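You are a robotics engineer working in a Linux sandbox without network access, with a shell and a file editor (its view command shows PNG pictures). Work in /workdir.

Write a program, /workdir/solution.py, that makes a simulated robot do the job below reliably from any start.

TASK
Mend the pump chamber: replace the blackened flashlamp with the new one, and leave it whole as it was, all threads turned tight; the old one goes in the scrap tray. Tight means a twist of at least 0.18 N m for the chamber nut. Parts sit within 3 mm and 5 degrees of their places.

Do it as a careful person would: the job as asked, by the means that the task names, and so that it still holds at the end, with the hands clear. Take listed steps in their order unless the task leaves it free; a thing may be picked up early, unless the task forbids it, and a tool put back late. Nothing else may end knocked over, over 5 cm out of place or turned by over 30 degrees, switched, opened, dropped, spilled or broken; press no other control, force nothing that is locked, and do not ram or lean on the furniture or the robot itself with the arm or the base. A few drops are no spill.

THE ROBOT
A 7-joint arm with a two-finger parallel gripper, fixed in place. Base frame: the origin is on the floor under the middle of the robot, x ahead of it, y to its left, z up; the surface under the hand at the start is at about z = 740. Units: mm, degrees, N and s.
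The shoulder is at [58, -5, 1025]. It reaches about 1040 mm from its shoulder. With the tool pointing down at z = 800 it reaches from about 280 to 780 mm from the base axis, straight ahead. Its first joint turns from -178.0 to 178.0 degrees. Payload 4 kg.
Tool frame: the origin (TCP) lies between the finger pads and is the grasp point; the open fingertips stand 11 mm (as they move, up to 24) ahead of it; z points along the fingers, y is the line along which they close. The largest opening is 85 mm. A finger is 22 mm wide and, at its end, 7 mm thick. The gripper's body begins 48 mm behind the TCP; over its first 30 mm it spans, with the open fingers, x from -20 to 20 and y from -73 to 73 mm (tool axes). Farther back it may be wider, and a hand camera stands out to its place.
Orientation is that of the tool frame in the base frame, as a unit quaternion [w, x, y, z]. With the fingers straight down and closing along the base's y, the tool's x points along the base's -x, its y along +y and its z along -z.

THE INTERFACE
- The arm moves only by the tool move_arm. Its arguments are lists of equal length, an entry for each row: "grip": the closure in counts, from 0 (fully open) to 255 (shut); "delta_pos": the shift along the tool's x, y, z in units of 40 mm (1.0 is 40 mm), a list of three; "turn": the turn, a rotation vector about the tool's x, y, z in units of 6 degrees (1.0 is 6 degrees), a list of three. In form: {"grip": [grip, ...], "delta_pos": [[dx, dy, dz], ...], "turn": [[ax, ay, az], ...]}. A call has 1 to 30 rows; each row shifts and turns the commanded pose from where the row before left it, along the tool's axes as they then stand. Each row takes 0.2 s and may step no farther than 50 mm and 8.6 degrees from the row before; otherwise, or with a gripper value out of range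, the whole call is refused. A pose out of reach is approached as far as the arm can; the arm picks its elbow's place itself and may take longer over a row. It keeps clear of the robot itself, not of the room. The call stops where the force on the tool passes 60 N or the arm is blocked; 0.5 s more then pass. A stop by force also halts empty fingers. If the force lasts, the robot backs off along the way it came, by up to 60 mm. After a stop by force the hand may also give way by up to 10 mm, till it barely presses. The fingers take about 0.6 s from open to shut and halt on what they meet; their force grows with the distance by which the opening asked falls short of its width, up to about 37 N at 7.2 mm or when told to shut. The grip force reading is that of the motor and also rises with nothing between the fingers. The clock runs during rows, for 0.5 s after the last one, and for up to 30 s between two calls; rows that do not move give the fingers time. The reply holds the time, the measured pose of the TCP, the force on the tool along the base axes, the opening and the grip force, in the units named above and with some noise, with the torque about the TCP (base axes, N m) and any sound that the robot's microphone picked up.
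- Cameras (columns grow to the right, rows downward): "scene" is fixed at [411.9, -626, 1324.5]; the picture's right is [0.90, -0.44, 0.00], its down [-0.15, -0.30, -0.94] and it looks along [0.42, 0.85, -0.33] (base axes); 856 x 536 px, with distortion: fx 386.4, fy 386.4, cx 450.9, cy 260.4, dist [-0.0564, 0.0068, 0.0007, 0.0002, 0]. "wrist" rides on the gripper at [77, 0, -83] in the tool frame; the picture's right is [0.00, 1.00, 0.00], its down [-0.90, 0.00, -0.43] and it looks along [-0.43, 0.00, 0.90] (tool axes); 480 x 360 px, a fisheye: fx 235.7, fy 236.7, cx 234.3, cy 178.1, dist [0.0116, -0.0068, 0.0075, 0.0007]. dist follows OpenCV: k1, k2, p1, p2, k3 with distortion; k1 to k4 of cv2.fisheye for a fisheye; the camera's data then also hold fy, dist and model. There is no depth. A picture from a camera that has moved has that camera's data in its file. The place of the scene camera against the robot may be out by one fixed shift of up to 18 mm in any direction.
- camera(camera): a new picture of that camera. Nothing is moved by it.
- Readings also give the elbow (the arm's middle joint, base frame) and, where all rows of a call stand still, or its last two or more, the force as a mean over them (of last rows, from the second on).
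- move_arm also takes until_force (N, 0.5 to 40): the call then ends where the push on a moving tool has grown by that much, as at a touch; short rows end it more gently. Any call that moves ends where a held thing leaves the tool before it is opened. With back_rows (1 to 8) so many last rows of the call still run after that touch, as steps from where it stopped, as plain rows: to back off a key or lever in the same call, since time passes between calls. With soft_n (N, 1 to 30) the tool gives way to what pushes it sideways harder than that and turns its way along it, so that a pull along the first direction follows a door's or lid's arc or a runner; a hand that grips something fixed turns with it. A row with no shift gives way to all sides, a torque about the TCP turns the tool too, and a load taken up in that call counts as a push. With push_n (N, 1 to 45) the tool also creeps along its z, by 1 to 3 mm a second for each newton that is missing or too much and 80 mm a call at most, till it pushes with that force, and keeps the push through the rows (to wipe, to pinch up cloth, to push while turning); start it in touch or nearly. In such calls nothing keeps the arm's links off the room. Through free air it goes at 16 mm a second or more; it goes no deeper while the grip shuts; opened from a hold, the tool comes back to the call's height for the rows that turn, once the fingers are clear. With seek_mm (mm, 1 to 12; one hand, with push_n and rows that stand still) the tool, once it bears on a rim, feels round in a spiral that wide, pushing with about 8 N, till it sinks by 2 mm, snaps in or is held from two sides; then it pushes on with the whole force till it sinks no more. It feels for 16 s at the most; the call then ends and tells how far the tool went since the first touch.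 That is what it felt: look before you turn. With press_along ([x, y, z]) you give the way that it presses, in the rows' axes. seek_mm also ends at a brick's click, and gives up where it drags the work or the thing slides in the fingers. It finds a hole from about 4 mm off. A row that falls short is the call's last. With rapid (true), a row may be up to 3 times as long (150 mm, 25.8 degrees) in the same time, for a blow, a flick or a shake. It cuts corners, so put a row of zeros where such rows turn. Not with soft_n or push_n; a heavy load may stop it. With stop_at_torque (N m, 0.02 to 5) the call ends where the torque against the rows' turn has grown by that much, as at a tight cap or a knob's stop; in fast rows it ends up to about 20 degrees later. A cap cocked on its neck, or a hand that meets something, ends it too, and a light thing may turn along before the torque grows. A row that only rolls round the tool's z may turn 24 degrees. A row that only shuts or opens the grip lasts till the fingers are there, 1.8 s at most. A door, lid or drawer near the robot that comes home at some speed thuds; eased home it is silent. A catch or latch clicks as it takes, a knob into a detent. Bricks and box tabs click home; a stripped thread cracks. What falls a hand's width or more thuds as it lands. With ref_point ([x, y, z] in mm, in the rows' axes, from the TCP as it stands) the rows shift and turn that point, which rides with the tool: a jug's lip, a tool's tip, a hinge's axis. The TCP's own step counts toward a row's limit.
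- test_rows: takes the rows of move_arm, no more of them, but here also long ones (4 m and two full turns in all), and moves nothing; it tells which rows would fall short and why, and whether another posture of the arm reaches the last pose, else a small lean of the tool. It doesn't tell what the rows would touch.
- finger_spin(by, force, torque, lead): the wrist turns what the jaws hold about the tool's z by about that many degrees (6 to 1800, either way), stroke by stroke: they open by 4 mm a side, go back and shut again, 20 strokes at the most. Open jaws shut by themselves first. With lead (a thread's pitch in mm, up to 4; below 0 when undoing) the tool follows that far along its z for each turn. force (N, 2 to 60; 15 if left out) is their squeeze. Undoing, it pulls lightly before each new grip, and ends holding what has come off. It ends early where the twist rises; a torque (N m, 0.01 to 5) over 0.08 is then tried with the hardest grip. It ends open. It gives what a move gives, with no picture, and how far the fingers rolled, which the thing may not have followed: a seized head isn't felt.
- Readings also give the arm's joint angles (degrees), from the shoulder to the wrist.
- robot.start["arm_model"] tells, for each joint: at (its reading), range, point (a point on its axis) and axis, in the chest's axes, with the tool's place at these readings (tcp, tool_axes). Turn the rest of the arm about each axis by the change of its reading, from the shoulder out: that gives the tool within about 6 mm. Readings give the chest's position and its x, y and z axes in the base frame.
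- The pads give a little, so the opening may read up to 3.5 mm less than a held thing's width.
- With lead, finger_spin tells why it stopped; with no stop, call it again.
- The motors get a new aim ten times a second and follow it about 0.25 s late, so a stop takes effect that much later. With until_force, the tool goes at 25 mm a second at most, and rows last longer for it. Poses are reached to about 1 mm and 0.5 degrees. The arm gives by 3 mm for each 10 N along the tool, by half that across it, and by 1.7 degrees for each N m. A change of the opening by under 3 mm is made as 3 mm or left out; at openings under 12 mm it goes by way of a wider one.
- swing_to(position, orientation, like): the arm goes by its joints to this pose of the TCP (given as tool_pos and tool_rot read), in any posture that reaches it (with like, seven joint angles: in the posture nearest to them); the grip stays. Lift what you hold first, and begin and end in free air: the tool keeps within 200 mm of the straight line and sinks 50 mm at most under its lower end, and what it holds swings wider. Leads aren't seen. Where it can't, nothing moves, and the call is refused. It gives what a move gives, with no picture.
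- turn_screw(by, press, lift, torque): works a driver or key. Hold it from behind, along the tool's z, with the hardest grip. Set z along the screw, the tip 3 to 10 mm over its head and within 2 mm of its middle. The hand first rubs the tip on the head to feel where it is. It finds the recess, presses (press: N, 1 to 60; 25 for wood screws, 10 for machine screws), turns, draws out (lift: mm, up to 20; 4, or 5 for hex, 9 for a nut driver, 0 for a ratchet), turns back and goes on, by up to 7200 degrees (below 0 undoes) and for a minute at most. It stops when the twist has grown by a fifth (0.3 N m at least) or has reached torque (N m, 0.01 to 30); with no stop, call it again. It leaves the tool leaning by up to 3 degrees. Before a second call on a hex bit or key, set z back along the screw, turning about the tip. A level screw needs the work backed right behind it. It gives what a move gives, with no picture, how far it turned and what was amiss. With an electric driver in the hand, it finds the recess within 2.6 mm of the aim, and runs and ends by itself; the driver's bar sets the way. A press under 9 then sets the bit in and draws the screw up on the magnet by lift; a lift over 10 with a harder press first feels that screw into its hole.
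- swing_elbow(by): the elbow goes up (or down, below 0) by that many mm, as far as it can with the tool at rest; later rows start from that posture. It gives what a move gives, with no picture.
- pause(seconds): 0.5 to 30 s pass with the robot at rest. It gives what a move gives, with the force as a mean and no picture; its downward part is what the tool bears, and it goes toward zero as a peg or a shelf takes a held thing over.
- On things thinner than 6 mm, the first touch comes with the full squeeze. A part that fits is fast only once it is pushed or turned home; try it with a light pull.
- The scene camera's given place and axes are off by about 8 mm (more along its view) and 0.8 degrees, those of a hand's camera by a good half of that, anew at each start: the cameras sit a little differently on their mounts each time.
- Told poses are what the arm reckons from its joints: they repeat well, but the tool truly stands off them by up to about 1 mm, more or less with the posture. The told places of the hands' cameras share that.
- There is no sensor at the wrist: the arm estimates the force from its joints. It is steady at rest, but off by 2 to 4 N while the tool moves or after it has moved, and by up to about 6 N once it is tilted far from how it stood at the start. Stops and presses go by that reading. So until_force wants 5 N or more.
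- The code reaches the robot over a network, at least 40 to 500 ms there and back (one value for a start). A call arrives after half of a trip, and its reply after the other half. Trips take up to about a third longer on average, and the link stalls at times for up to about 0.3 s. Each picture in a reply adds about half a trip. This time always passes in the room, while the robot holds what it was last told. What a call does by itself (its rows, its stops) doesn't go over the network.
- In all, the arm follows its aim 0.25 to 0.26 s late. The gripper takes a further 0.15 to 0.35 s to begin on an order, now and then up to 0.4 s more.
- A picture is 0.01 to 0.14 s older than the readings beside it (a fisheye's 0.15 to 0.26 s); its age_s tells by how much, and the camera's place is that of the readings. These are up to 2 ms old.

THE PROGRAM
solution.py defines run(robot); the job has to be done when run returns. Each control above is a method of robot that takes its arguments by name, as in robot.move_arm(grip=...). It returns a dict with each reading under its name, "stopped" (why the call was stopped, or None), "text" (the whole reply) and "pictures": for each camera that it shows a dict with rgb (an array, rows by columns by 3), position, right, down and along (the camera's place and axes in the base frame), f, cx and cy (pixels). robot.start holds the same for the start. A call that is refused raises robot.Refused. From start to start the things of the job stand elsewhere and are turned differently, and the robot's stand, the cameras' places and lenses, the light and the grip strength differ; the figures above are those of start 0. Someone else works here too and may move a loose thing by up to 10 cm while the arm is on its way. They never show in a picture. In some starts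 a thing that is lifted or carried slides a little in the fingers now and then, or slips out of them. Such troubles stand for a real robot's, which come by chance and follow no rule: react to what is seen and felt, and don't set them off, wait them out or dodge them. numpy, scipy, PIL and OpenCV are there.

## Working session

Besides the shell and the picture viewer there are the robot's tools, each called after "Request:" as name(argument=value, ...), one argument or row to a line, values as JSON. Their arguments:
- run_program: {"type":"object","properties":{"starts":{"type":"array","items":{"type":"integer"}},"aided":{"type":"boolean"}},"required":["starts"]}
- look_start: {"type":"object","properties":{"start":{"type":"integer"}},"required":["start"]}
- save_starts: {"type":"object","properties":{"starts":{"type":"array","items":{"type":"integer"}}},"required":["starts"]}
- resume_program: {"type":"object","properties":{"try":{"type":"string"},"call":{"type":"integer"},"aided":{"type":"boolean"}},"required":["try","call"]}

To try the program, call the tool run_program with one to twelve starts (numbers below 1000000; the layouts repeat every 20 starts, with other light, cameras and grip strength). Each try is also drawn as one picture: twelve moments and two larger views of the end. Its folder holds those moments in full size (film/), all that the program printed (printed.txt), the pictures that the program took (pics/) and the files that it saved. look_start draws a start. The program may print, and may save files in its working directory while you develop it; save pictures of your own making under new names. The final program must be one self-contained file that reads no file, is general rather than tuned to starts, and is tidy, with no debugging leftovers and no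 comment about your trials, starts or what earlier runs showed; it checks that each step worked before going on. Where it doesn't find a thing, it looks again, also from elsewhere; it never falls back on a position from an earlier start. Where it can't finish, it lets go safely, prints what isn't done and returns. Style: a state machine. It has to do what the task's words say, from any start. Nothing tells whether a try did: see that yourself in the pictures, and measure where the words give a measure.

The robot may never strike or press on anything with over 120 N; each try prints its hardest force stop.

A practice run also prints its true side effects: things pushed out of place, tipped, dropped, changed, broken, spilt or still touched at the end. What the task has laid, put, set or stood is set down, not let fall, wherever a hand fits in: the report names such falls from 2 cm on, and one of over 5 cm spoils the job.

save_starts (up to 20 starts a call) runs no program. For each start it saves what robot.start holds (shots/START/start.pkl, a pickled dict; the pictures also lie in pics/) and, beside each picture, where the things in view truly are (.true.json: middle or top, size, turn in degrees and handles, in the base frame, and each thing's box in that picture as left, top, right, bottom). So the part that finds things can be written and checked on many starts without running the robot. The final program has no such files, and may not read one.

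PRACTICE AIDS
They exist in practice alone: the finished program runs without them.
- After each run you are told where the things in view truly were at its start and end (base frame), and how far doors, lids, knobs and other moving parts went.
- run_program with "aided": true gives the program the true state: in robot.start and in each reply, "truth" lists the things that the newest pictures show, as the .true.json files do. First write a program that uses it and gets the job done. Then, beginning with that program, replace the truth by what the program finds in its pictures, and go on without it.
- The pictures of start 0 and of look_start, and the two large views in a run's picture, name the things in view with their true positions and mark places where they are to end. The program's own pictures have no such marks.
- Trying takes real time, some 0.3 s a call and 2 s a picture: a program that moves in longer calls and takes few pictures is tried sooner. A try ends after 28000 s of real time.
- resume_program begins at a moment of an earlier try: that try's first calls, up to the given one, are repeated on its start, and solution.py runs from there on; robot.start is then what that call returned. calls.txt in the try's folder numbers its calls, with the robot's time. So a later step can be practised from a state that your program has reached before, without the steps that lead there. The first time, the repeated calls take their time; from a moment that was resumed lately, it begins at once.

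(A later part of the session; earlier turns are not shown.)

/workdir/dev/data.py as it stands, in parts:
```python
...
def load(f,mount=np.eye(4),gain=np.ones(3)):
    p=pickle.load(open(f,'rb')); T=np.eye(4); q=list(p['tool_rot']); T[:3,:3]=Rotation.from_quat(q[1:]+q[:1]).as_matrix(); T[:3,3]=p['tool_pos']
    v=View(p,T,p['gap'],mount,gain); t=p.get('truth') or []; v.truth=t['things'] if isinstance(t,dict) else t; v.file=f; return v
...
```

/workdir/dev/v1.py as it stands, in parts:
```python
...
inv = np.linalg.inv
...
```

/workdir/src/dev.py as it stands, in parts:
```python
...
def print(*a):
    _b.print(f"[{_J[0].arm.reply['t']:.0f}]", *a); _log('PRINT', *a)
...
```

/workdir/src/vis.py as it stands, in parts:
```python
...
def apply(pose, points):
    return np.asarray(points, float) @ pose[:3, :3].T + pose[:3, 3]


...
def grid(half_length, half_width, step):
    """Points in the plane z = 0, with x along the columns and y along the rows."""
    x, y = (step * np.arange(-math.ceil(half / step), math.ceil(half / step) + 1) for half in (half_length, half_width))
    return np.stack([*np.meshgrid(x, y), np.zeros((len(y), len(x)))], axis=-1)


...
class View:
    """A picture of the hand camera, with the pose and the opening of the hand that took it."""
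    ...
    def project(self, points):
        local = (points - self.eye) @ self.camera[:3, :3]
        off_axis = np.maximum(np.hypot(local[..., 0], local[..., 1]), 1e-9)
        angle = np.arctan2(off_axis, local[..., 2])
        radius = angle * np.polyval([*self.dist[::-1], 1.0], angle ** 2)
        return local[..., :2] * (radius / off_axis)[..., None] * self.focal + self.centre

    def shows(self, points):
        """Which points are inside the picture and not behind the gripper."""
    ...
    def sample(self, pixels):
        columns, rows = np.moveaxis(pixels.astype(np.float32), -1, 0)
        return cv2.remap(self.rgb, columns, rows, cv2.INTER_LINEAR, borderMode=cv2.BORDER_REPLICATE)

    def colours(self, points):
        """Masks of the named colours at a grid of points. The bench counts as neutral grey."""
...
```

```bash
cd /workdir && cat dev/data.py; ls runs/020_start16 | head -50; cat runs/020_start15/log.txt | cut -c1-200; cat runs/020_start15/printed.txt; nproc; free -g
```

```text
import pickle,glob,sys,cv2,numpy as np
sys.path.insert(0,'/workdir/src')
from vis import *
np.set_printoptions(precision=2,suppress=True,linewidth=200)
STARTS=[1,2,3,4,5,6,7,8,9,10,11,13]
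def load(f,mount=np.eye(4),gain=np.ones(3)):
    p=pickle.load(open(f,'rb')); T=np.eye(4); q=list(p['tool_rot']); T[:3,:3]=Rotation.from_quat(q[1:]+q[:1]).as_matrix(); T[:3,3]=p['tool_pos']
    v=View(p,T,p['gap'],mount,gain); t=p.get('truth') or []; v.truth=t['things'] if isinstance(t,dict) else t; v.file=f; return v
def files(s,tag): return sorted(glob.glob(f'/workdir/runs/019_start{s}/*_{tag}.pkl'))
def truth(v,key): return [t for t in v.truth if key in t['name'] and 'centre' in t]
CAL=pickle.load(open('/workdir/dev/cal.pkl','rb')); GAIN={}
for s in STARTS:
    v=load(files(s,'high')[0],CAL[s][0]); P=apply(CAL[s][1],grid(150,140,4)-61*UP); c=np.median(v.sample(v.project(P))[v.shows(P)],0); GAIN[s]=c[1]/c
def view(s,f): return load(f,CAL[s][0],GAIN[s])
KINDS={'nut':NUT,'cover':COVER,'refl':REFLECTOR,'new':NEW_LAMP,'black':OLD_LAMP,'tray':TRAY}
def draw(v,pose,outline,size=(400,400),text=''):
    S=np.vstack(outline(apply(inv(pose),v.eye))); P=apply(pose,S[:,:3]); px=v.project(P); ok=v.shows(P)
    lo,hi=px.min(0)-14,px.max(0)+14; k=min(size[0]/(hi-lo)[0],size[1]/(hi-lo)[1]); c=(lo+hi)/2
    A=np.array([[k,0,size[0]/2-k*c[0]],[0,k,size[1]/2-k*c[1]]]); im=cv2.warpAffine(np.clip(v.rgb,0,255).astype(np.uint8)[...,::-1],A,size,flags=cv2.INTER_CUBIC)
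    for p,o in zip(px@A[:,:2].T+A[:,2],ok): cv2.circle(im,tuple(np.round(p).astype(int).tolist()),1,(0,200,0) if o else (255,0,255),-1)
    cv2.putText(im,text,(3,12),0,.4,(255,0,0)); return im
def sheet(ims,cols,out='/workdir/v/a.png'):
    ims=list(ims)
    while len(ims)%cols: ims.append(ims[0]*0)
    cv2.imwrite(out,np.vstack([np.hstack(ims[i:i+cols]) for i in range(0,len(ims),cols)]))
001.pkl
002.pkl
003.pkl
004.pkl
005.pkl
006.pkl
007.pkl
008.pkl
009.pkl
010.pkl
011.pkl
012.pkl
013.pkl
014.pkl
015.pkl
016.pkl
017.pkl
018.pkl
019.pkl
020.pkl
021.pkl
022.pkl
023.pkl
024.pkl
025.pkl
026.pkl
027.pkl
calls.txt
film
film.png
log.txt
pics
printed.txt
solution.py
   15.7 touch True [0.43, -0.02, 23.08] [0.0, -0.7, -0.1]
   19.3 felt 801.2 61.2
   19.3 STATE -> CALIBRATE
   47.2 STATE -> TAKE_STOCK
   47.2 cal [-3.64, 2.35, -2.22] [540.3, -19.85, 740.2] -89.74 [0.9399999976158142, 1.0, 1.1699999570846558]
   59.1 found new lamp #10 [257.7, -51.42, 6.0] 57.92 true-est [-1.0, 1.8, -0.2] yaw 58.0 tilt 0
   73.6 found scrap tray #12 [-234.44, 75.85, 11.0] -62.52 true-est [0.9, 2.1, -0.2] yaw -63.0 tilt 0
   73.6 STATE -> REMOVE_NUTS
   76.7 park nut [162.0, 0.0, 7.0]
   83.5 sees approach nut seated #14 True q 0.67 shift [-0.49, -0.02] true-est [-0.7, -0.1, -0.2] yaw -90.0 tilt 0
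   89.1 sees approach nut seated #15 True q 0.91 shift [-0.28, -0.21] true-est [-0.7, -0.1, -0.2] yaw -90.0 tilt 0
  155.9 spin -1080 ('', 740.0) [540.6, -100.7, 830.0] 38.4 0.0
  226.3 spin -1080 ('', 730.0) [540.1, -100.9, 832.4] 38.8 0.1
  293.6 STOP it has come off its thread and is still held
  293.6 spin -1080 ('it has come off its thread and is still held', 730.0) [539.6, -100.8, 840.0] 25.6 39.3
  295.4 hold nut #16 [-0.11, 21.9] pitch 0.0 z 92.7 None true-est [-0.4, -0.2, 1.1] yaw -49.0 tilt 0
  304.7 hold nut #17 [0.28, 20.62] pitch 0.0 z 96.69 None true-est [0.0, -0.2, 0.1] yaw -149.0 tilt 1
  316.5 touch True [0.58, 0.13, 6.98] [-0.5, -0.3, -0.7]
  318.1 hold nut #18 [0.28, 20.62] pitch 0.0 z 6.99 None true-est [0.4, -0.3, -0.2] yaw -149.0 tilt 0
  318.1 lower nut True dz -0.01
  327.4 sees transfer nut loose #19 True q 1.0 shift [0.59, 0.28] true-est [0.4, -0.4, -0.2] yaw -149.0 tilt 0
  332.2 park nut [-162.0, 0.0, 7.0]
  338.9 sees approach nut seated #21 True q 0.67 shift [0.15, 0.12] true-est [0.1, -0.1, -0.2] yaw -90.0 tilt 0
  344.5 sees approach nut seated #22 True q 0.91 shift [0.38, -0.09] true-est [0.1, -0.1, -0.2] yaw -90.0 tilt 0
  411.1 spin -1080 ('', 750.0) [540.3, 61.3, 830.4] 38.4 0.1
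  481.9 spin -1080 ('', 750.0) [539.8, 61.0, 832.5] 38.4 0.0
  550.6 STOP it has come off its thread and is still held
  550.6 spin -1080 ('it has come off its thread and is still held', 750.0) [540.5, 61.1, 839.8] 25.6 38.5
  552.4 hold nut #23 [0.48, 20.65] pitch -0.0 z 94.65 None true-est [0.7, -0.5, -0.8] yaw 0.0 tilt 0
  560.4 hold nut #24 [0.48, 20.65] pitch -0.0 z 94.75 None true-est [0.2, 0.1, 0.1] yaw -120.0 tilt 1
  572.1 touch True [-0.18, 0.14, 7.15] [-1.4, -1.4, 0.5]
  573.7 hold nut #25 [0.98, 19.4] pitch 0.0 z 8.4 None true-est [-0.5, -0.8, -1.6] yaw -121.0 tilt 1
  573.7 lower nut True dz 1.4
  583.2 sees transfer nut loose #26 True q 1.0 shift [0.14, -0.01] true-est [-0.7, -0.1, -0.2] yaw -121.0 tilt 0
  583.2 STATE -> REMOVE_COVER
  587.9 park cover [0.0, 102.0, 17.5]
  594.7 sees approach cover seated #28 True q 0.98 shift [-0.19, -0.17] true-est [-0.3, -0.1, -0.7] yaw -90.0 tilt 0
  602.1 sees approach cover seated #29 True q 1.0 shift [-0.1, -0.13] true-est [-0.3, -0.1, -0.7] yaw -90.0 tilt 0
  610.2 hold cover #30 [-0.31, 20.0] pitch 0.0 z 105.1 None true-est [-0.0, -0.1, -0.3] yaw -90.0 tilt 1
  615.3 hold cover #31 [-0.31, 20.0] pitch 0.0 z 105.6 None true-est [0.1, -0.1, 0.2] yaw -90.0 tilt 1
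  630.4 touch True [-0.2, 0.3, 7.1] [-0.1, -0.4, 0.1]
  632.0 hold cover #32 [-0.65, 19.24] pitch 0.18 z 18.36 None true-est [-0.1, -0.2, -0.6] yaw -90.0 tilt 1
  632.0 lower cover True dz 0.86
  641.5 sees transfer cover loose #33 True q 1.0 shift [-0.07, 0.46] true-est [-0.2, -0.1, -0.7] yaw -90.0 tilt 0
  641.5 STATE -> REMOVE_REFLECTOR
  646.3 park reflector [0.0, -88.0, 15.0]
  653.1 sees approach reflector seated #35 True q 0.69 shift [1.35, -0.21] true-est [-0.3, -0.1, -0.2] yaw -90.0 tilt 0
  660.6 sees approach reflector seated #36 True q 0.63 shift [0.49, 0.01] true-est [-0.3, -0.1, -0.2] yaw -90.0 tilt 0
  668.1 hold reflector #37 [0.37, 16.5] pitch 0.0 z 102.4 None true-est [-0.7, 0.3, -0.6] yaw -90.0 tilt 0
  672.9 hold reflector #38 [0.37, 16.5] pitch 0.0 z 103.1 None true-est [0.1, 0.0, -0.3] yaw -90.0 tilt 0
  686.2 touch True [0.5, -0.33, 6.9] [-0.4, -0.9, 0.3]
  687.8 hold reflector #39 [0.37, 16.5] pitch 0.0 z 14.9 None true-est [0.1, -0.5, -0.1] yaw -90.0 tilt 0
  687.8 lower reflector True dz -0.1
  697.3 sees transfer reflector loose #40 True q 0.99 shift [0.77, -0.05] true-est [-0.1, -0.7, -0.2] yaw -90.0 tilt 0
  702.1 STATE -> SCRAP_OLD_LAMP
  709.0 found scrap tray #42 [-236.98, 77.5, 11.0] -62.56 true-est [-0.7, -0.5, -0.2] yaw -63.0 tilt 0
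  719.4 sees approach old lamp seated #43 True q 0.81 shift [-0.18, 0.06] true-est [-0.3, -0.1, -0.2] yaw -90.0 tilt 0
  726.9 sees approach old lamp seated #44 True q 0.74 shift [-0.18, -0.11] true-est [-0.3, -0.1, -0.2] yaw -90.0 tilt 0
  734.2 hold old lamp #45 [-0.32, 18.7] pitch 0.0 z 93.1 None true-est [-0.1, -0.4, -0.3] yaw -90.0 tilt 0
  741.2 hold old lamp #46 [-0.32, 18.7] pitch 0.0 z 93.7 None true-est [0.4, -0.8, 0.1] yaw -62.0 tilt 0
  752.9 touch True [1.01, 1.01, 6.8] [-0.8, -0.3, 0.0]
  754.4 hold old lamp #47 [-0.32, 18.7] pitch 0.0 z 10.0 None true-est [0.2, 0.2, -0.2] yaw -62.0 tilt 0
  754.4 lower old lamp True dz 0.0
  763.9 sees transfer old lamp loose #48 True q 0.89 shift [-2.3, -0.78] true-est [-0.4, -0.7, -0.2] yaw -62.0 tilt 24
  763.9 STATE -> FIT_NEW_LAMP
  771.3 sees approach new lamp loose #49 True q 0.96 shift [-0.53, 1.65] true-est [-0.5, 0.1, -0.2] yaw 58.0 tilt 0
  781.8 sees approach new lamp loose #50 True q 0.95 shift [0.14, -0.06] true-est [-0.6, 0.2, -0.2] yaw 58.0 tilt 0
  784.7 sees take_hold new lamp loose #51 True q 0.94 shift [0.03, -0.04] true-est [-0.7, 0.2, -0.2] yaw 58.0 tilt 0
  791.0 hold new lamp #52 [0.51, 19.5] pitch 0.0 z 93.7 None true-est [-0.0, 0.2, 0.1] yaw 58.0 tilt 0
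  801.9 hold new lamp #53 [0.51, 19.5] pitch 0.0 z 93.5 None true-est [-0.1, -0.1, 0.3] yaw -90.0 tilt 0
  811.0 touch True [0.2, 0.15, 7.0] [1.1, -0.2, 1.5]
  812.5 hold new lamp #54 [0.51, 19.5] pitch 0.0 z 40.0 None true-est [-0.4, -0.3, -0.2] yaw -90.0 tilt 0
  812.5 lower new lamp True dz 0.0
  821.6 sees transfer new lamp seated #55 True q 0.63 shift [-0.35, 0.36] true-est [-0.3, -0.1, -0.2] yaw -90.0 tilt 0
  821.6 STATE -> FIT_REFLECTOR
  826.3 sees approach reflector loose #56 True q 0.99 shift [-0.01, -0.33] true-est [-0.1, -0.4, -0.2] yaw -90.0 tilt 0
  835.3 sees approach reflector loose #57 True q 0.97 shift [-0.38, 0.32] true-est [0.3, -0.7, -0.2] yaw -90.0 tilt 0
  838.3 sees take_hold reflector loose #58 True q 0.97 shift [0.59, -0.04] true-est [-0.3, -0.6, -0.2] yaw -90.0 tilt 0
  844.2 hold reflector #59 [-0.16, 15.1] pitch 0.0 z 102.6 None true-est [-0.3, -0.2, -0.8] yaw -90.0 tilt 0
  849.0 hold reflector #60 [-0.16, 15.1] pitch 0.0 z 102.6 None true-est [-0.2, 0.1, 0.2] yaw -90.0 tilt 0
  860.5 touch True [0.1, 0.41, 7.1] [-0.6, -1.0, 0.9]
  862.1 hold reflector #61 [-0.16, 15.1] pitch 0.0 z 39.1 None true-est [-0.4, -0.5, -0.3] yaw -90.0 tilt 0
  862.1 lower reflector True dz 0.1
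  871.1 sees transfer reflector seated #62 True q 0.69 shift [1.54, 0.39] true-est [-0.3, 0.9, -0.2] yaw -90.0 tilt 0
  871.1 STATE -> FIT_COVER
  875.9 sees approach cover loose #63 True q 1.0 shift [-0.27, 0.11] true-est [0.0, -0.2, -0.7] yaw -90.0 tilt 0
  884.6 sees approach cover loose #64 True q 0.94 shift [0.23, -0.28] true-est [-0.2, 0.1, -0.7] yaw -90.0 tilt 0
  887.8 sees take_hold cover loose #65 True q 1.0 shift [0.37, 0.05] true-est [-0.6, 0.1, 0.3] yaw -90.0 tilt 0
  893.8 hold cover #66 [0.57, 18.51] pitch -0.2 z 105.09 None true-est [0.1, -0.3, -0.3] yaw -90.0 tilt 0
  898.9 hold cover #67 [0.57, 18.51] pitch -0.2 z 105.49 None true-est [0.3, -0.1, -0.7] yaw -90.0 tilt 0
  911.6 touch True [0.4, 0.24, 7.59] [0.4, -1.0, 0.6]
  913.2 hold cover #68 [1.02, 18.73] pitch -0.33 z 43.86 None true-est [0.4, 0.0, -0.1] yaw -90.0 tilt 0
  913.2 lower cover True dz 0.36
  921.9 sees transfer cover seated #69 True q 0.98 shift [0.42, -0.06] true-est [0.7, -0.1, -0.7] yaw -90.0 tilt 0
  921.9 STATE -> FIT_NUTS
  927.0 sees approach nut loose #70 True q 1.0 shift [0.09, -0.11] true-est [0.3, -0.3, -0.2] yaw -149.0 tilt 0
  937.7 sees approach nut loose #71 True q 0.95 shift [0.14, -0.13] true-est [0.2, -0.2, -0.2] yaw -149.0 tilt 0
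  940.7 sees take_hold nut loose #72 True q 0.94 shift [-0.28, 0.42] true-est [0.4, -0.6, -0.2] yaw -149.0 tilt 0
  946.7 hold nut #73 [1.36, 17.16] pitch 0.0 z 96.04 None true-est [0.1, 1.1, -1.2] yaw -149.0 tilt 0
  951.6 hold nut #74 [0.98, 16.81] pitch 0.0 z 94.89 None true-est [0.1, 0.5, -1.1] yaw -149.0 tilt 0
  958.0 touch True [-0.45, -0.83, 8.29] [0.3, -1.1, 1.5]
  959.6 hold nut #75 [0.98, 16.81] pitch 0.0 z 75.29 None true-est [-0.2, 0.7, -1.5] yaw -149.0 tilt 0
  959.6 lower nut True dz 1.29
  966.4 sees transfer nut seated #76 True q 1.0 shift [-0.46, -0.42] true-est [-0.7, -0.1, -0.2] yaw -149.0 tilt 0
  970.6 sees approach nut seated #77 True q 1.0 shift [-0.48, -0.13] true-est [-0.7, -0.1, -0.2] yaw -149.0 tilt 0
  975.8 sees approach nut seated #78 True q 0.96 shift [-0.27, -0.24] true-est [-0.7, -0.1, -0.2] yaw -149.0 tilt 0
 1046.9 spin 900 ('', 900.0) [539.6, -101.0, 832.5] 38.4 0.0
 1119.1 spin 900 ('', 900.0) [540.4, -101.1, 830.1] 38.4 0.0
 1159.5 STOP the twist at the wrist rose to the torque asked for
 1159.5 spin 900 ('the twist at the wrist rose to the torque asked for', 375.0) [539.9, -101.1, 830.1] 38.4 0.0
 1171.0 touch True [0.14, 0.55, 26.6] [0.7, -0.4, 2.2]
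 1174.6 felt 814.8 74.6
 1179.5 sees approach nut loose #79 True q 1.0 shift [-0.06, -0.18] true-est [-0.6, 0.1, -0.2] yaw -121.0 tilt 0
 1190.4 sees approach nut loose #80 True q 0.95 shift [-0.04, 0.18] true-est [-0.6, -0.1, -0.2] yaw -121.0 tilt 0
 1193.2 sees take_hold nut loose #81 True q 0.88 shift [0.79, 0.14] true-est [-0.4, -0.3, -0.2] yaw -121.0 tilt 0
 1199.1 hold nut #82 [-0.14, 17.7] pitch 0.0 z 94.6 None true-est [-0.1, -0.4, -0.8] yaw -122.0 tilt 0
 1203.9 hold nut #83 [-0.14, 17.7] pitch 0.0 z 94.9 None true-est [0.3, -0.4, -0.1] yaw -121.0 tilt 0
 1210.7 touch True [0.16, 0.1, 7.0] [0.9, 1.0, 1.6]
 1212.3 hold nut #84 [-0.14, 17.7] pitch 0.0 z 74.0 None true-est [-0.1, -0.2, -0.2] yaw -121.0 tilt 0
 1212.3 lower nut True dz -0.0
 1219.3 sees transfer nut seated #85 True q 0.99 shift [0.4, -0.22] true-est [0.1, -0.1, -0.2] yaw -121.0 tilt 0
 1223.6 sees approach nut seated #86 True q 1.0 shift [0.07, -0.31] true-est [0.1, -0.1, -0.2] yaw -121.0 tilt 0
 1228.8 sees approach nut seated #87 True q 0.94 shift [0.11, -0.34] true-est [0.1, -0.1, -0.2] yaw -121.0 tilt 0
 1299.9 spin 900 ('', 900.0) [539.9, 61.0, 832.8] 38.4 0.0
 1372.7 spin 900 ('', 900.0) [540.0, 60.8, 830.8] 38.4 0.1
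 1411.5 STOP the twist at the wrist rose to the torque asked for
 1411.5 spin 900 ('the twist at the wrist rose to the torque asked for', 342.0) [540.1, 60.9, 829.9] 38.4 0.1
 1422.7 touch True [0.76, 0.05, 26.7] [0.0, -0.5, -0.3]
 1426.3 felt 814.9 74.7
 1426.3 STATE -> INSPECT
 1430.8 sees approach nut seated #88 True q 0.67 shift [-0.53, -0.19] true-est [-0.7, -0.1, -0.2] yaw -151.0 tilt 0
 1436.5 sees approach nut seated #89 True q 0.89 shift [-0.45, -0.27] true-est [-0.7, -0.1, -0.2] yaw -151.0 tilt 0
 1452.8 TWIST 0.0 -0.23 [0.25, 0.16, 0.06, 0.2, 0.28, 0.06] -149.0 38.6
 1464.8 TWIST -1.0 -1.26 [0.26, 0.17, 0.15, 0.22, 0.05, 0.2] -148.0 38.2
 1476.8 TWIST -2.0 -1.95 [0.16, 0.2, 0.29, 0.1, 0.12, 0.12] -148.0 37.7
 1488.8 TWIST -4.0 -4.13 [0.21, 0.19, 0.08, 0.28, 0.28, 0.16] -149.0 38.0
 1500.6 TWIST -8.0 -7.91 [0.13, -0.23, 0.06, 0.12, -0.07, 0.04] -153.0 37.9
 1513.0 TWIST -15.0 -14.82 [0.11, 0.14, 0.28, 0.15, 0.55, 0.16] -158.0 37.4
 1525.6 TWIST -30.0 -30.13 [-0.07, -0.14, 0.18, -0.06, 0.1, 0.09] -161.0 37.5
 1538.1 TWIST -30.0 -30.02 [0.07, 0.06, 0.07, 0.08, 0.08, 0.07] -161.0 0.0
 1545.8 sees approach nut seated #98 True q 0.67 shift [0.13, -0.41] true-est [0.1, -0.1, -0.2] yaw -136.0 tilt 0
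 1551.3 sees approach nut seated #99 True q 0.84 shift [0.16, -0.33] true-est [0.1, -0.1, -0.2] yaw -136.0 tilt 0
 1568.0 TWIST 0.0 0.11 [0.13, -0.03, 0.33, 0.31, 0.15, 0.11] -136.0 39.2
 1579.9 TWIST -1.0 -1.15 [0.17, 0.33, 0.15, -0.09, 0.02, 0.29] -136.0 38.9
 1593.0 TWIST -2.0 -2.18 [0.21, 0.08, 0.28, 0.08, 0.32, 0.26] -136.0 38.9
 1605.2 TWIST -4.0 -4.24 [0.29, 0.29, -0.07, -0.07, -0.07, 0.3] -136.0 38.2
 1617.1 TWIST -8.0 -8.14 [0.05, 0.29, 0.32, 0.11, 0.13, 0.17] -136.0 38.4
 1629.0 TWIST -15.0 -15.17 [0.36, 0.23, 0.08, 0.02, 0.06, -0.01] -136.0 39.2
 1642.3 TWIST -30.0 -30.49 [-0.04, -0.18, 0.06, 0.03, 0.09, 0.06] -136.0 39.0
 1655.0 TWIST -30.0 -30.27 [0.05, 0.04, 0.06, 0.05, 0.04, 0.04] -135.0 0.0
 1662.4 sees inspect cover seated #108 True q 0.87 shift [0.6, 0.06] true-est [0.7, -0.1, -0.7] yaw -90.0 tilt 0
 1662.4 sees inspect nut seated #108 True q 0.93 shift [0.07, 0.18] true-est [-0.7, -0.1, -0.2] yaw -161.0 tilt 0
 1662.4 sees inspect nut seated #108 True q 0.96 shift [0.05, -0.26] true-est [0.1, -0.1, -0.2] yaw -135.0 tilt 0
 1662.4 STATE -> DONE
 1662.4 PRINT The new lamp is in, the chamber is shut and tight, and the old lamp is in the scrap tray.
[1662] The new lamp is in, the chamber is shut and tight, and the old lamp is in the scrap tray.
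2
               total        used        free      shared  buff/cache   available
Mem:               3           0           3           0           0           3
Swap:              0           0           0
```

View /workdir/start0/pics/000_wrist.png

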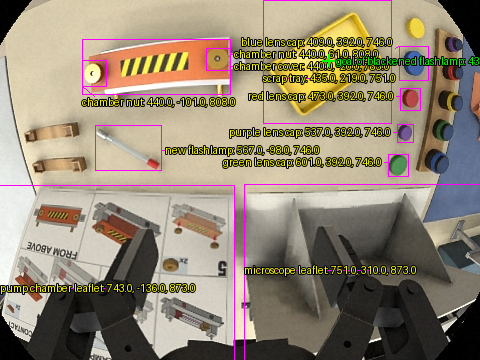

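View /workdir/start0/pics/000_scene.png

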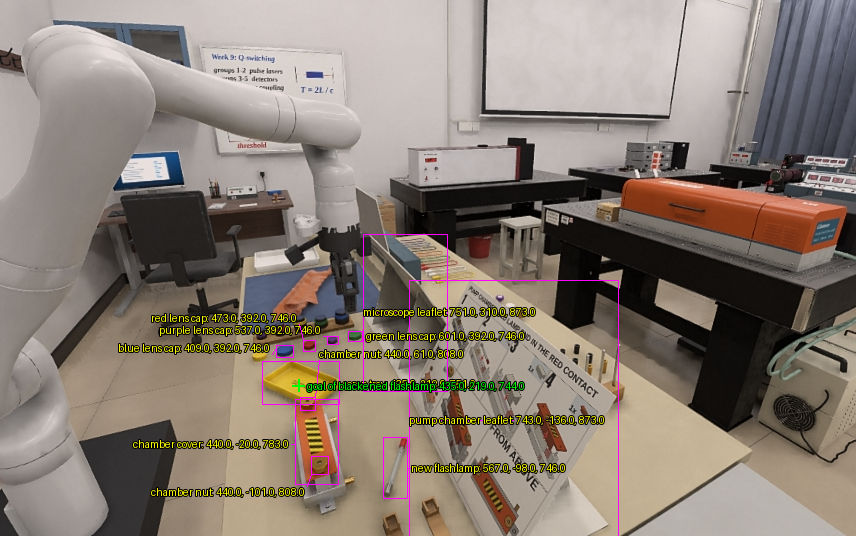

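```bash
cd /workdir && ls v | head -50; ls runs/002_start0 runs/002_start0/pics runs/003_start0/pics; sed -n 1,40p dev/e1.py; cat shots/0/pics/*wrist*.true.json | python3 -c "
import json,sys
d=json.load(sys.stdin)
T=d['things'] if isinstance(d,dict) else d
for t in T: print(t)
print([k for k in d] if isinstance(d,dict) else '')
"
```

```text
a.png
b.png
c.png
new.png
refl.png
s0.png
s1.png
w0.png
w1.png
runs/002_start0:
a1.pkl
a2.pkl
a3.pkl
a4.pkl
a5.pkl
a6.pkl
a7.pkl
a8.pkl
calls.txt
film
film.png
pics
printed.txt
solution.py

runs/002_start0/pics:
000_scene.json
000_scene.png
000_wrist.json
000_wrist.png
002_wrist.json
002_wrist.png
004_wrist.json
004_wrist.png
007_wrist.json
007_wrist.png
009_wrist.json
009_wrist.png
011_wrist.json
011_wrist.png
014_wrist.json
014_wrist.png
018_wrist.json
018_wrist.png
021_wrist.json
021_wrist.png

runs/003_start0/pics:
000_scene.json
000_scene.png
000_wrist.json
000_wrist.png
010_wrist.json
010_wrist.png
013_wrist.json
013_wrist.png
015_wrist.json
015_wrist.png
018_wrist.json
018_wrist.png
021_wrist.json
021_wrist.png
024_wrist.json
024_wrist.png
def run(robot):
    a = Arm(robot); a.show('start')
    print(type(robot.start), [x for x in dir(robot) if not x.startswith('_')])
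    t=time.time()
    a.go([600,-60,1000], down(0,-35), grip=255); a.show('1'); print(time.time()-t, type(a.last['pictures'])); t=time.time()
    print(a.last['text'])
    r=a.snap('a1'); print(time.time()-t); print(r['text'], list(r))
    a.go([600,-200,1000], down(0,-35)); a.show('2'); a.snap('a2')
    a.go([660,-120,1000], down(0,-35)); a.show('2'); a.snap('a3')
    a.go([660,-20,1000], down(0,-35)); a.show('2'); a.snap('a4')
    a.go([660,-220,1000], down(0,-35)); a.show('2'); a.snap('a5')
    a.go([500,-20,900], down(0,0), grip=0); a.show('3'); a.snap('a6')
    a.still(2); a.show('still')
    a.still(2); a.show('still')
    a.go([400,-20,850], down(0,-25), grip=0); a.show('3'); a.snap('a7')
    a.go([440,-101,850], down(0,0), grip=0); a.show('3'); a.snap('a8')
    for g in (50,100,150,200,230,255,0):
        a.still(1,grip=g); a.show(f'g{g}')
{'name': 'new flashlamp', 'centre': [567.0, -98.0, 746.0], 'size': [122.0, 12.0, 12.0], 'yaw': 57.0, 'tilt': 0, 'foot_top_z': [740.0, 752.0], 'box': [95, 125, 161, 170]}
{'name': 'chamber cover', 'centre': [440.0, -20.0, 783.0], 'size': [188.0, 50.0, 35.0], 'yaw': -90.0, 'tilt': 0, 'foot_top_z': [766.0, 801.0], 'box': [82, 39, 230, 94]}
{'name': 'chamber nut', 'centre': [440.0, 61.0, 808.0], 'size': [26.0, 26.0, 14.0], 'yaw': -90.0, 'tilt': 0, 'foot_top_z': [801.0, 815.0], 'box': [206, 48, 230, 70]}
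{'name': 'chamber nut', 'centre': [440.0, -101.0, 808.0], 'size': [26.0, 26.0, 14.0], 'yaw': -90.0, 'tilt': 0, 'foot_top_z': [801.0, 815.0], 'box': [82, 60, 106, 86]}
{'name': 'scrap tray', 'top': [435.0, 219.0, 744.0], 'size': [155.0, 80.0], 'yaw': -53.0}
{'name': 'scrap tray', 'centre': [435.0, 219.0, 751.0], 'size': [165.0, 90.0, 22.0], 'yaw': -53.0, 'tilt': 0, 'foot_top_z': [740.0, 762.0], 'box': [263, 0, 391, 123]}
{'name': 'pump chamber leaflet', 'centre': [743.0, -136.0, 873.0], 'size': [420.0, 193.0, 265.0], 'yaw': -92.0, 'tilt': 0, 'foot_top_z': [740.0, 1005.0], 'box': [-26, 185, 234, 388]}
{'name': 'microscope leaflet', 'centre': [751.0, 310.0, 873.0], 'size': [420.0, 193.0, 265.0], 'yaw': 90.0, 'tilt': 0, 'foot_top_z': [740.0, 1005.0], 'box': [244, 184, 507, 361]}
{'name': 'purple lens cap', 'centre': [537.0, 392.0, 746.0], 'size': [28.0, 28.0, 12.0], 'yaw': -90.0, 'tilt': 0, 'foot_top_z': [740.0, 752.0], 'box': [397, 124, 413, 142]}
{'name': 'green lens cap', 'centre': [601.0, 392.0, 746.0], 'size': [40.0, 40.0, 12.0], 'yaw': -90.0, 'tilt': 0, 'foot_top_z': [740.0, 752.0], 'box': [388, 154, 408, 176]}
{'name': 'red lens cap', 'centre': [473.0, 392.0, 746.0], 'size': [32.0, 32.0, 12.0], 'yaw': -90.0, 'tilt': 0, 'foot_top_z': [740.0, 752.0], 'box': [400, 88, 420, 110]}
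{'name': 'blue lens cap', 'centre': [409.0, 392.0, 746.0], 'size': [44.0, 44.0, 12.0], 'yaw': -90.0, 'tilt': 0, 'foot_top_z': [740.0, 752.0], 'box': [399, 46, 428, 80]}
['time_s', 'things']
```

```bash
cd /workdir && python3 -c "
import cv2,numpy as np
ims=[cv2.imread(f'runs/002_start0/pics/{n}_wrist.png') for n in ('002','004','007','009')]
ims=[cv2.resize(i[::-1,::-1],None,fx=1.7,fy=1.7,interpolation=cv2.INTER_CUBIC) for i in ims]
cv2.imwrite('v/a.png',np.vstack([np.hstack(ims[:2]),np.hstack(ims[2:])]))
"
```

```text
(no output)
```

View /workdir/v/a.png

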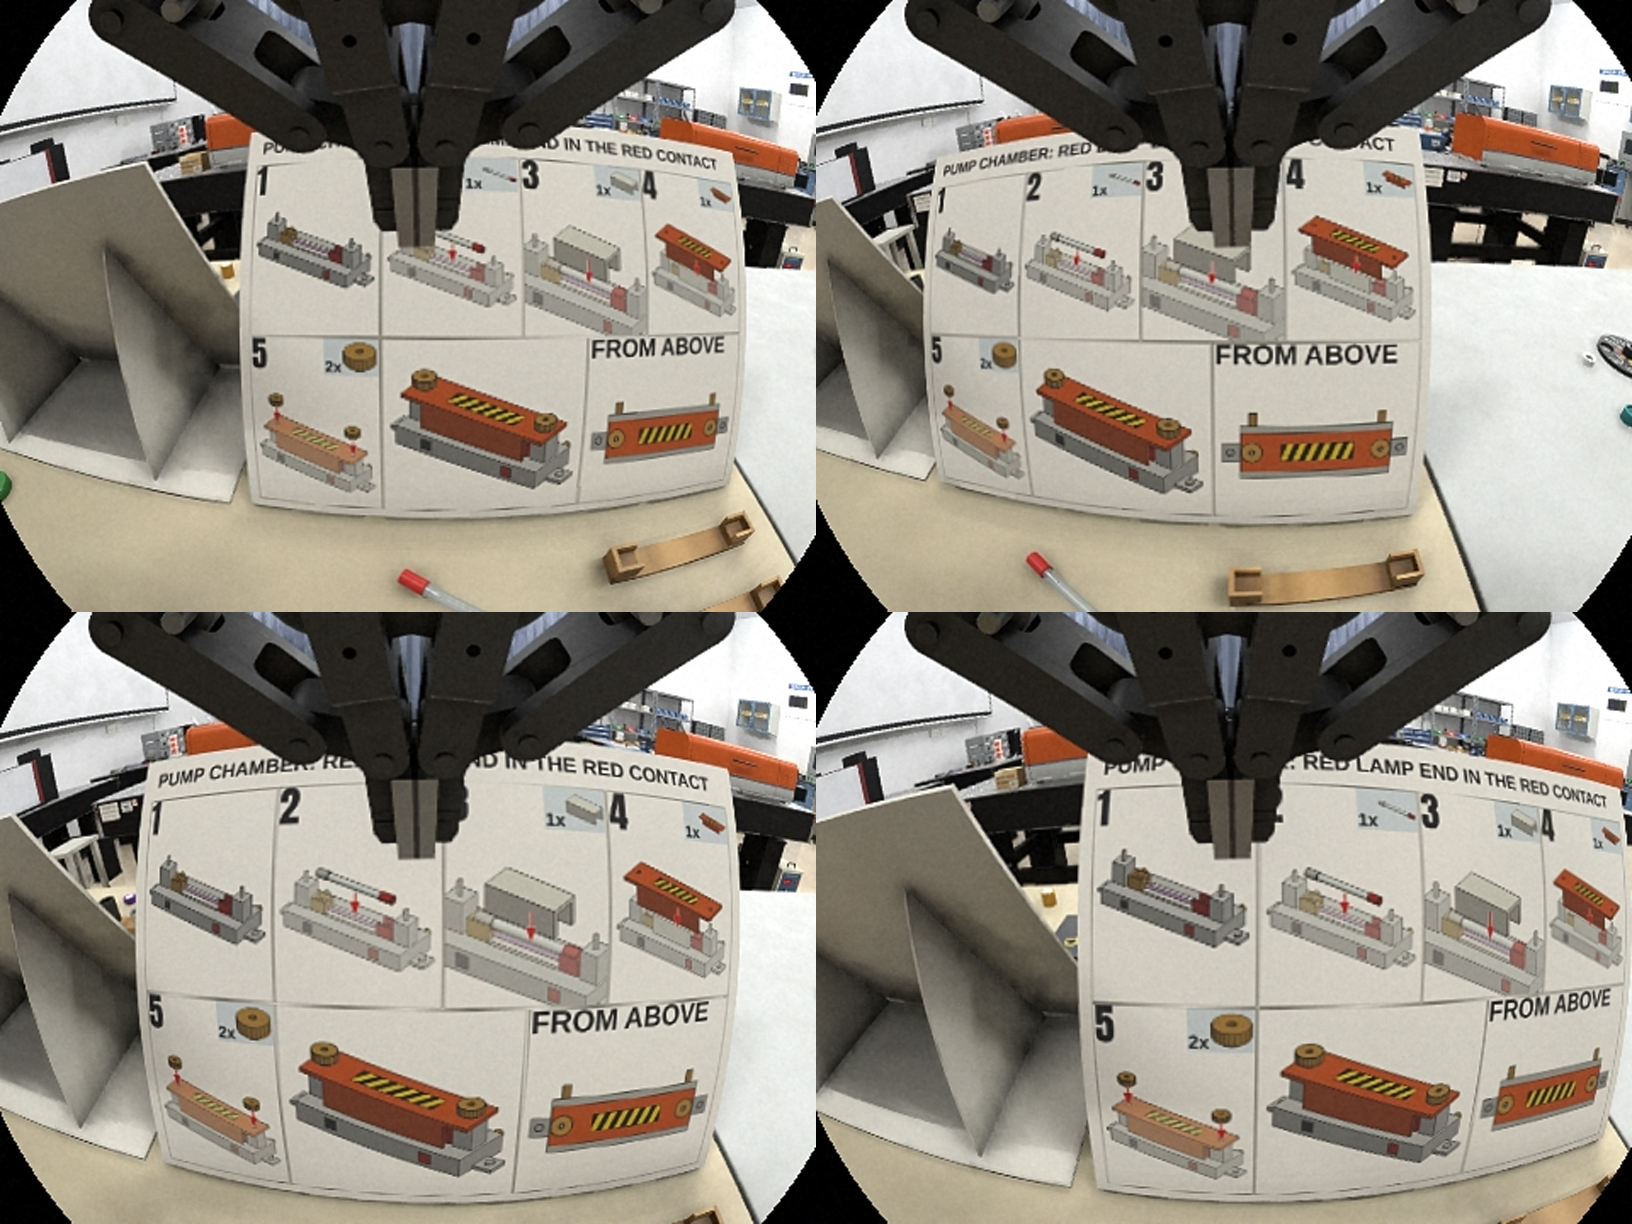

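```bash
cd /workdir && cat > dev/rd.py <<'E'
import pickle,glob,sys,cv2,numpy as np,re
sys.path.insert(0,'/workdir/src')
from vis import *
np.set_printoptions(precision=2,suppress=True,linewidth=200)
def pic(run,n,mount=None,gain=None):
    p=pickle.load(open(f'/workdir/runs/{run}/{n:03d}.pkl','rb')); p['rgb']=cv2.imdecode(p['png'],1)
    v=View(p,p['tool'],p['gap'],p['mount'] if mount is None else mount,p['gain'] if gain is None else gain); v.truth=p['truth']; v.p=p; v.n=n; return v
def truth(v,key): return [t for t in v.truth if key in t['name'] and 'centre' in t]
def bgr(v): return np.ascontiguousarray(np.clip(v.rgb,0,255).astype(np.uint8)[...,::-1])
def draw(v,pose,outline,size=(400,400),text=''):
    S=np.vstack(outline(apply(inv(pose),v.eye))); P=apply(pose,S[:,:3]); px=v.project(P); ok=v.shows(P)
    lo,hi=px.min(0)-14,px.max(0)+14; k=min(size[0]/(hi-lo)[0],size[1]/(hi-lo)[1]); c=(lo+hi)/2
    A=np.array([[k,0,size[0]/2-k*c[0]],[0,k,size[1]/2-k*c[1]]]); im=cv2.warpAffine(bgr(v),A,size,flags=cv2.INTER_CUBIC)
    for p,o in zip(px@A[:,:2].T+A[:,2],ok): cv2.circle(im,tuple(np.round(p).astype(int).tolist()),1,(0,200,0) if o else (255,0,255),-1)
    cv2.putText(im,text,(3,12),0,.4,(255,0,0)); return im
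def sheet(ims,cols,out='/workdir/v/a.png'):
    ims=list(ims)
    while len(ims)%cols: ims.append(ims[0]*0)
    cv2.imwrite(out,np.vstack([np.hstack(ims[i:i+cols]) for i in range(0,len(ims),cols)]))
if __name__=='__main__':
    run=sys.argv[1]; ims=[]
    for n in sys.argv[2:]:
        im=bgr(pic(run,int(n))); cv2.putText(im,n,(3,14),0,.5,(0,255,0)); ims.append(im)
    sheet(ims,min(3,len(ims)))
E
tail -5 runs/020_start16/log.txt; grep park runs/020_start*/log.txt
cat > dev/t8.py <<'E'
from rd import *
ims=[]
for run,n in (('020_start16',27),('020_start15',27)):
    v=pic(run,n); ch=v.p['chamber']
    pts=apply(ch,grid(240,180,1)); im=np.clip(v.sample(v.project(pts)),0,255).astype(np.uint8)[...,::-1]
    m=v.colours(pts)['bench']
    ims+=[cv2.resize(bgr(v),(481,361)),im,np.dstack([m*255]*3).astype(np.uint8)]
    print(ch[:3,3])
sheet(ims,3)
E
cd dev && python3 t8.py
```

```text
  538.2 hold nut #25 [-0.29, 19.01] pitch -0.0 z 6.99 None true-est [-1.0, 0.9, -0.1] yaw -102.0 tilt 0
  538.2 lower nut True dz -0.01
  545.7 sees transfer nut loose #26 True q 1.0 shift [-0.19, -0.02] true-est [-0.1, 0.3, -0.1] yaw -102.0 tilt 0
  545.7 STATE -> REMOVE_COVER
  549.7 PRINT Stopped: the bench has no room for the cover. Not done: take off the cover; take out the reflector; lay the old lamp in the scrap tray; fit the new lamp; put back the reflector; put back the cover; screw the nuts tight; look the work over.
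runs/020_start12/log.txt:   59.0 park nut [162.0, 0.0, 7.0]
runs/020_start14/log.txt:   63.9 park nut [162.0, 0.0, 7.0]
runs/020_start15/log.txt:   76.7 park nut [162.0, 0.0, 7.0]
runs/020_start15/log.txt:  332.2 park nut [-162.0, 0.0, 7.0]
runs/020_start15/log.txt:  587.9 park cover [0.0, 102.0, 17.5]
runs/020_start15/log.txt:  646.3 park reflector [0.0, -88.0, 15.0]
runs/020_start16/log.txt:   62.8 park nut [82.0, 92.0, 7.0]
runs/020_start16/log.txt:  305.5 park nut [-162.0, -12.0, 7.0]
[490.51 -20.32 740.1 ]
[540.3  -19.85 740.2 ]
```

View /workdir/v/a.png

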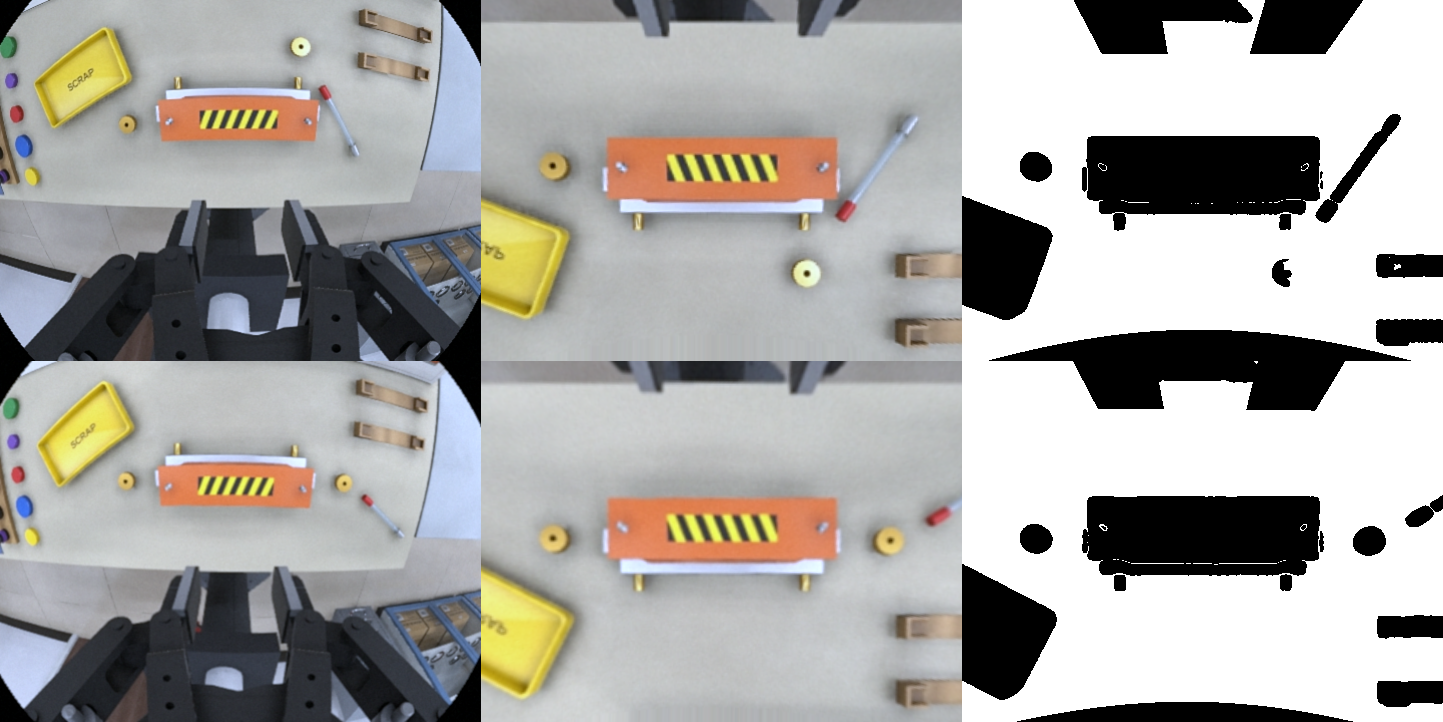

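```bash
cd /workdir && cat dev/x2.py; cat runs/022_start0/log.txt 2>/dev/null | cut -c1-220 | head -70; ls runs/022_start0
```

```text
def run(robot):
    a=Arm(robot); C=np.array([t for t in robot.start['truth'] if 'cover' in t['name']][0]['centre'])
    def ny():
        T=robot.camera(camera='wrist')['truth']; t=min([t for t in T if 'nut' in t['name']],key=lambda t:norm(t['centre']-a.position)); return -90-int(t['yaw'])
    def stroke(z,per,n,**g):
        a.go(at_height(N,z),upright(per*n/2)); a.set_gap(0); s=a.send([np.array([0,0,0,0,0,per])]*n,**g); tq=a.reply['torque'][2]; f=a.reply['grasp_force']; snd=[a.reply[k] for k in a.reply if 'sound' in k]; a.rebase(); a.set_gap(38)
        return f'{ny()}({tq}{"S" if s else ""}{snd or ""})',f
    N=C+[0,-81,0]; a.go(at_height(N,950),upright(0)); a.set_gap(40); a.go(at_height(N,827))
    r,f=stroke(827,-7,8); print('grip',f,'undo',r,end=' ')
    a.go(at_height(N,830),upright(0)); print('spin',a.spin(by=200,force=37,lead=1.0,torque=0.3)[1],ny(),end=' ')
    for per,n in((3,12),(3,12),(7,8),(7,8),(14,6),(14,6),(23,5)): print(f'p{per}',stroke(827,per,n)[0],end=' ')
    print('undo',stroke(827,-14,6)[0],end=' ')
    for tq in (.15,.2,.25,.3,.35,.4,.5,.6): print(f't{tq}',stroke(827,4,25,stop_at_torque=tq)[0],end=' ')
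calls.txt
film
film.png
pics
printed.txt
solution.py
```

```bash
cd /workdir && for d in runs/022_*; do cat $d/printed.txt | head -1; echo; done; grep -E "spin|STOP|sees|PRINT" runs/020_start12/log.txt runs/020_start14/log.txt | cut -c18-190
```

```text
grip 37.1 undo -56(-0.04) spin 200.0 11 p3 12(0.15) p3 12(0.35) p7 13(0.32) p7 13(0.44) p14 14(0.23) p14 14(0.25) p23 14(0.26) undo 14(-0.26) t0.15 14(-0.19S) t0.2 14(-0.19S) t0.25 14(-0.16S) t0.3 14(-0.16S) t0.35 15(0.24) t0.4 15(-0.26S) t0.5 17(0.12) t0.6 18(0.18) 
grip 36.2 undo -56(0.19) spin 200.0 9 p3 9(0.09) p3 10(0.24) p7 10(0.3) p7 11(0.38) p14 11(0.06) p14 11(0.09) p23 12(0.3) undo -29(0.1) t0.15 -11(0.0S) t0.2 1(-0.15S) t0.25 6(-0.04S) t0.3 7(0.02S) t0.35 8(0.01S) t0.4 8(0.04S) t0.5 8(0.18S) t0.6 10(0.27) 
grip 39.3 undo -56(0.13) spin 200.0 9 p3 10(0.34) p3 10(0.32) p7 11(0.13) p7 11(0.29) p14 12(0.33) p14 12(0.07) p23 12(0.26) undo -26(0.14) t0.15 -23(-0.04S) t0.2 -11(0.21S) t0.25 0(-0.02S) t0.3 4(0.08S) t0.35 6(-0.14S) t0.4 8(-0.1S) t0.5 10(0.36) t0.6 11(0.36) 
grip 43.5 undo -56(0.25) spin 200.0 12 p3 12(0.3) p3 13(0.51) p7 13(0.41) p7 14(0.59) p14 14(0.38) p14 15(0.37) p23 15(0.48) undo -42(0.19) t0.15 -2(-0.03S) t0.2 9(0.14S) t0.25 9(0.19S) t0.3 9(-0.02S) t0.35 9(-0.13S) t0.4 9(-0.06S) t0.5 9(0.23S) t0.6 11(0.59) 
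grip 30.5 undo -56(0.02) spin 41.0 7 p3 7(0.31) p3 8(0.24) p7 8(0.3) p7 8(0.3) p14 9(0.13) p14 9(0.12) p23 9(0.18) undo -73(-0.03) t0.15 -4(0.06S) t0.2 -1(-0.05S) t0.25 3(-0.17S) t0.3 6(-0.15S) t0.35 6(-0.05S) t0.4 6(-0.16S) t0.5 8(0.3) t0.6 10(0.26) 
grip 36.8 undo -56(0.1) spin 200.0 10 p3 10(0.36) p3 11(0.29) p7 11(0.42) p7 12(0.36) p14 12(0.08) p14 12(0.23) p23 13(0.43) undo -32(0.12) t0.15 -9(-0.02S) t0.2 -2(-0.01S) t0.25 3(-0.09S) t0.3 6(-0.07S) t0.35 7(-0.05S) t0.4 7(-0.07S) t0.5 8(0.36) t0.6 10(0.33) 
grip 40.1 undo -56(-0.03) spin 41.0 6 p3 7(0.46) p3 8(0.58) p7 9(0.46) p7 9(0.42) p14 10(0.26) p14 10(0.27) p23 10(0.31) undo -71(0.19) t0.15 -2(-0.15S) t0.2 2(0.02S) t0.25 7(0.07S) t0.3 7(0.09S) t0.35 8(-0.12S) t0.4 8(0.05S) t0.5 8(0.02S) t0.6 10(0.38) 
grip 38.5 undo -56(0.01) spin 41.0 8 p3 8(0.24) p3 9(0.18) p7 9(0.28) p7 10(0.48) p14 10(0.13) p14 10(0.01) p23 11(0.14) undo -72(0.06) t0.15 -3(0.03S) t0.2 3(-0.2S) t0.25 6(-0.17S) t0.3 8(0.17) t0.35 8(-0.08S) t0.4 9(-0.19S) t0.5 11(0.27) t0.6 12(0.17) 
log.txt:   65.0 sees approach nut seated #13 True q 0.67 shift [-0.47, 0.38] true-est [-0.7, 0.7, 0.4] yaw -90.0 tilt 0
log.txt:   69.6 sees approach nut seated #14 True q 0.91 shift [-0.66, 0.33] true-est [-0.7, 0.7, 0.4] yaw -90.0 tilt 0
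log.txt:  151.2 spin -1080 ('', 900.0) [539.6, -151.4, 829.9] 38.5 0.0
log.txt:  220.4 spin -1080 ('', 730.0) [540.5, -151.5, 831.8] 38.5 0.0
log.txt:  293.5 STOP it turns too hard, or the strokes slip, at about 0.46 N m
log.txt:  293.5 spin -1080 ('it turns too hard, or the strokes slip, at about 0.46 N m', 540.0) [540.3, -151.7, 833.7] 38.8 0.0
log.txt:  331.7 STOP it turns too hard, or the strokes slip, at about 0.45 N m
log.txt:  331.7 spin -1080 ('it turns too hard, or the strokes slip, at about 0.45 N m', 212.0) [540.1, -151.6, 833.4] 38.8 0.0
log.txt:  400.4 spin -1080 ('', 416.0) [539.7, -151.9, 835.5] 38.5 0.0
log.txt:  470.5 spin -1080 ('', 490.0) [540.4, -152.3, 834.4] 38.8 0.0
log.txt:  470.5 PRINT Stopped: a nut won't come off its stud. Not done: take off the nuts; take off the cover; take out the reflector; lay the old lamp in the scrap tray; fi
log.txt:   69.6 sees approach nut seated #14 True q 0.67 shift [-0.07, -0.03] true-est [-0.4, 0.9, -0.5] yaw -90.0 tilt 0
log.txt:   73.9 sees approach nut seated #15 True q 0.86 shift [-0.1, 0.25] true-est [-0.4, 0.9, -0.5] yaw -90.0 tilt 0
log.txt:  141.6 spin -1080 ('', 730.0) [591.1, -51.6, 830.1] 38.4 0.0
log.txt:  211.2 spin -1080 ('', 730.0) [590.9, -51.6, 831.1] 38.4 0.1
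log.txt:  281.0 spin -1080 ('', 730.0) [591.2, -51.7, 833.5] 38.8 0.2
log.txt:  354.8 spin -1080 ('', 730.0) [590.4, -51.8, 835.3] 38.8 0.1
log.txt:  427.5 spin -1080 ('', 730.0) [590.4, -51.8, 836.9] 38.8 0.1
log.txt:  501.2 spin -1080 ('', 730.0) [591.4, -51.9, 836.5] 38.8 0.0
log.txt:  501.2 PRINT Stopped: a nut won't come off its stud. Not done: take off the nuts; take off the cover; take out the reflector; lay the old lamp in the scrap tray; fi
```

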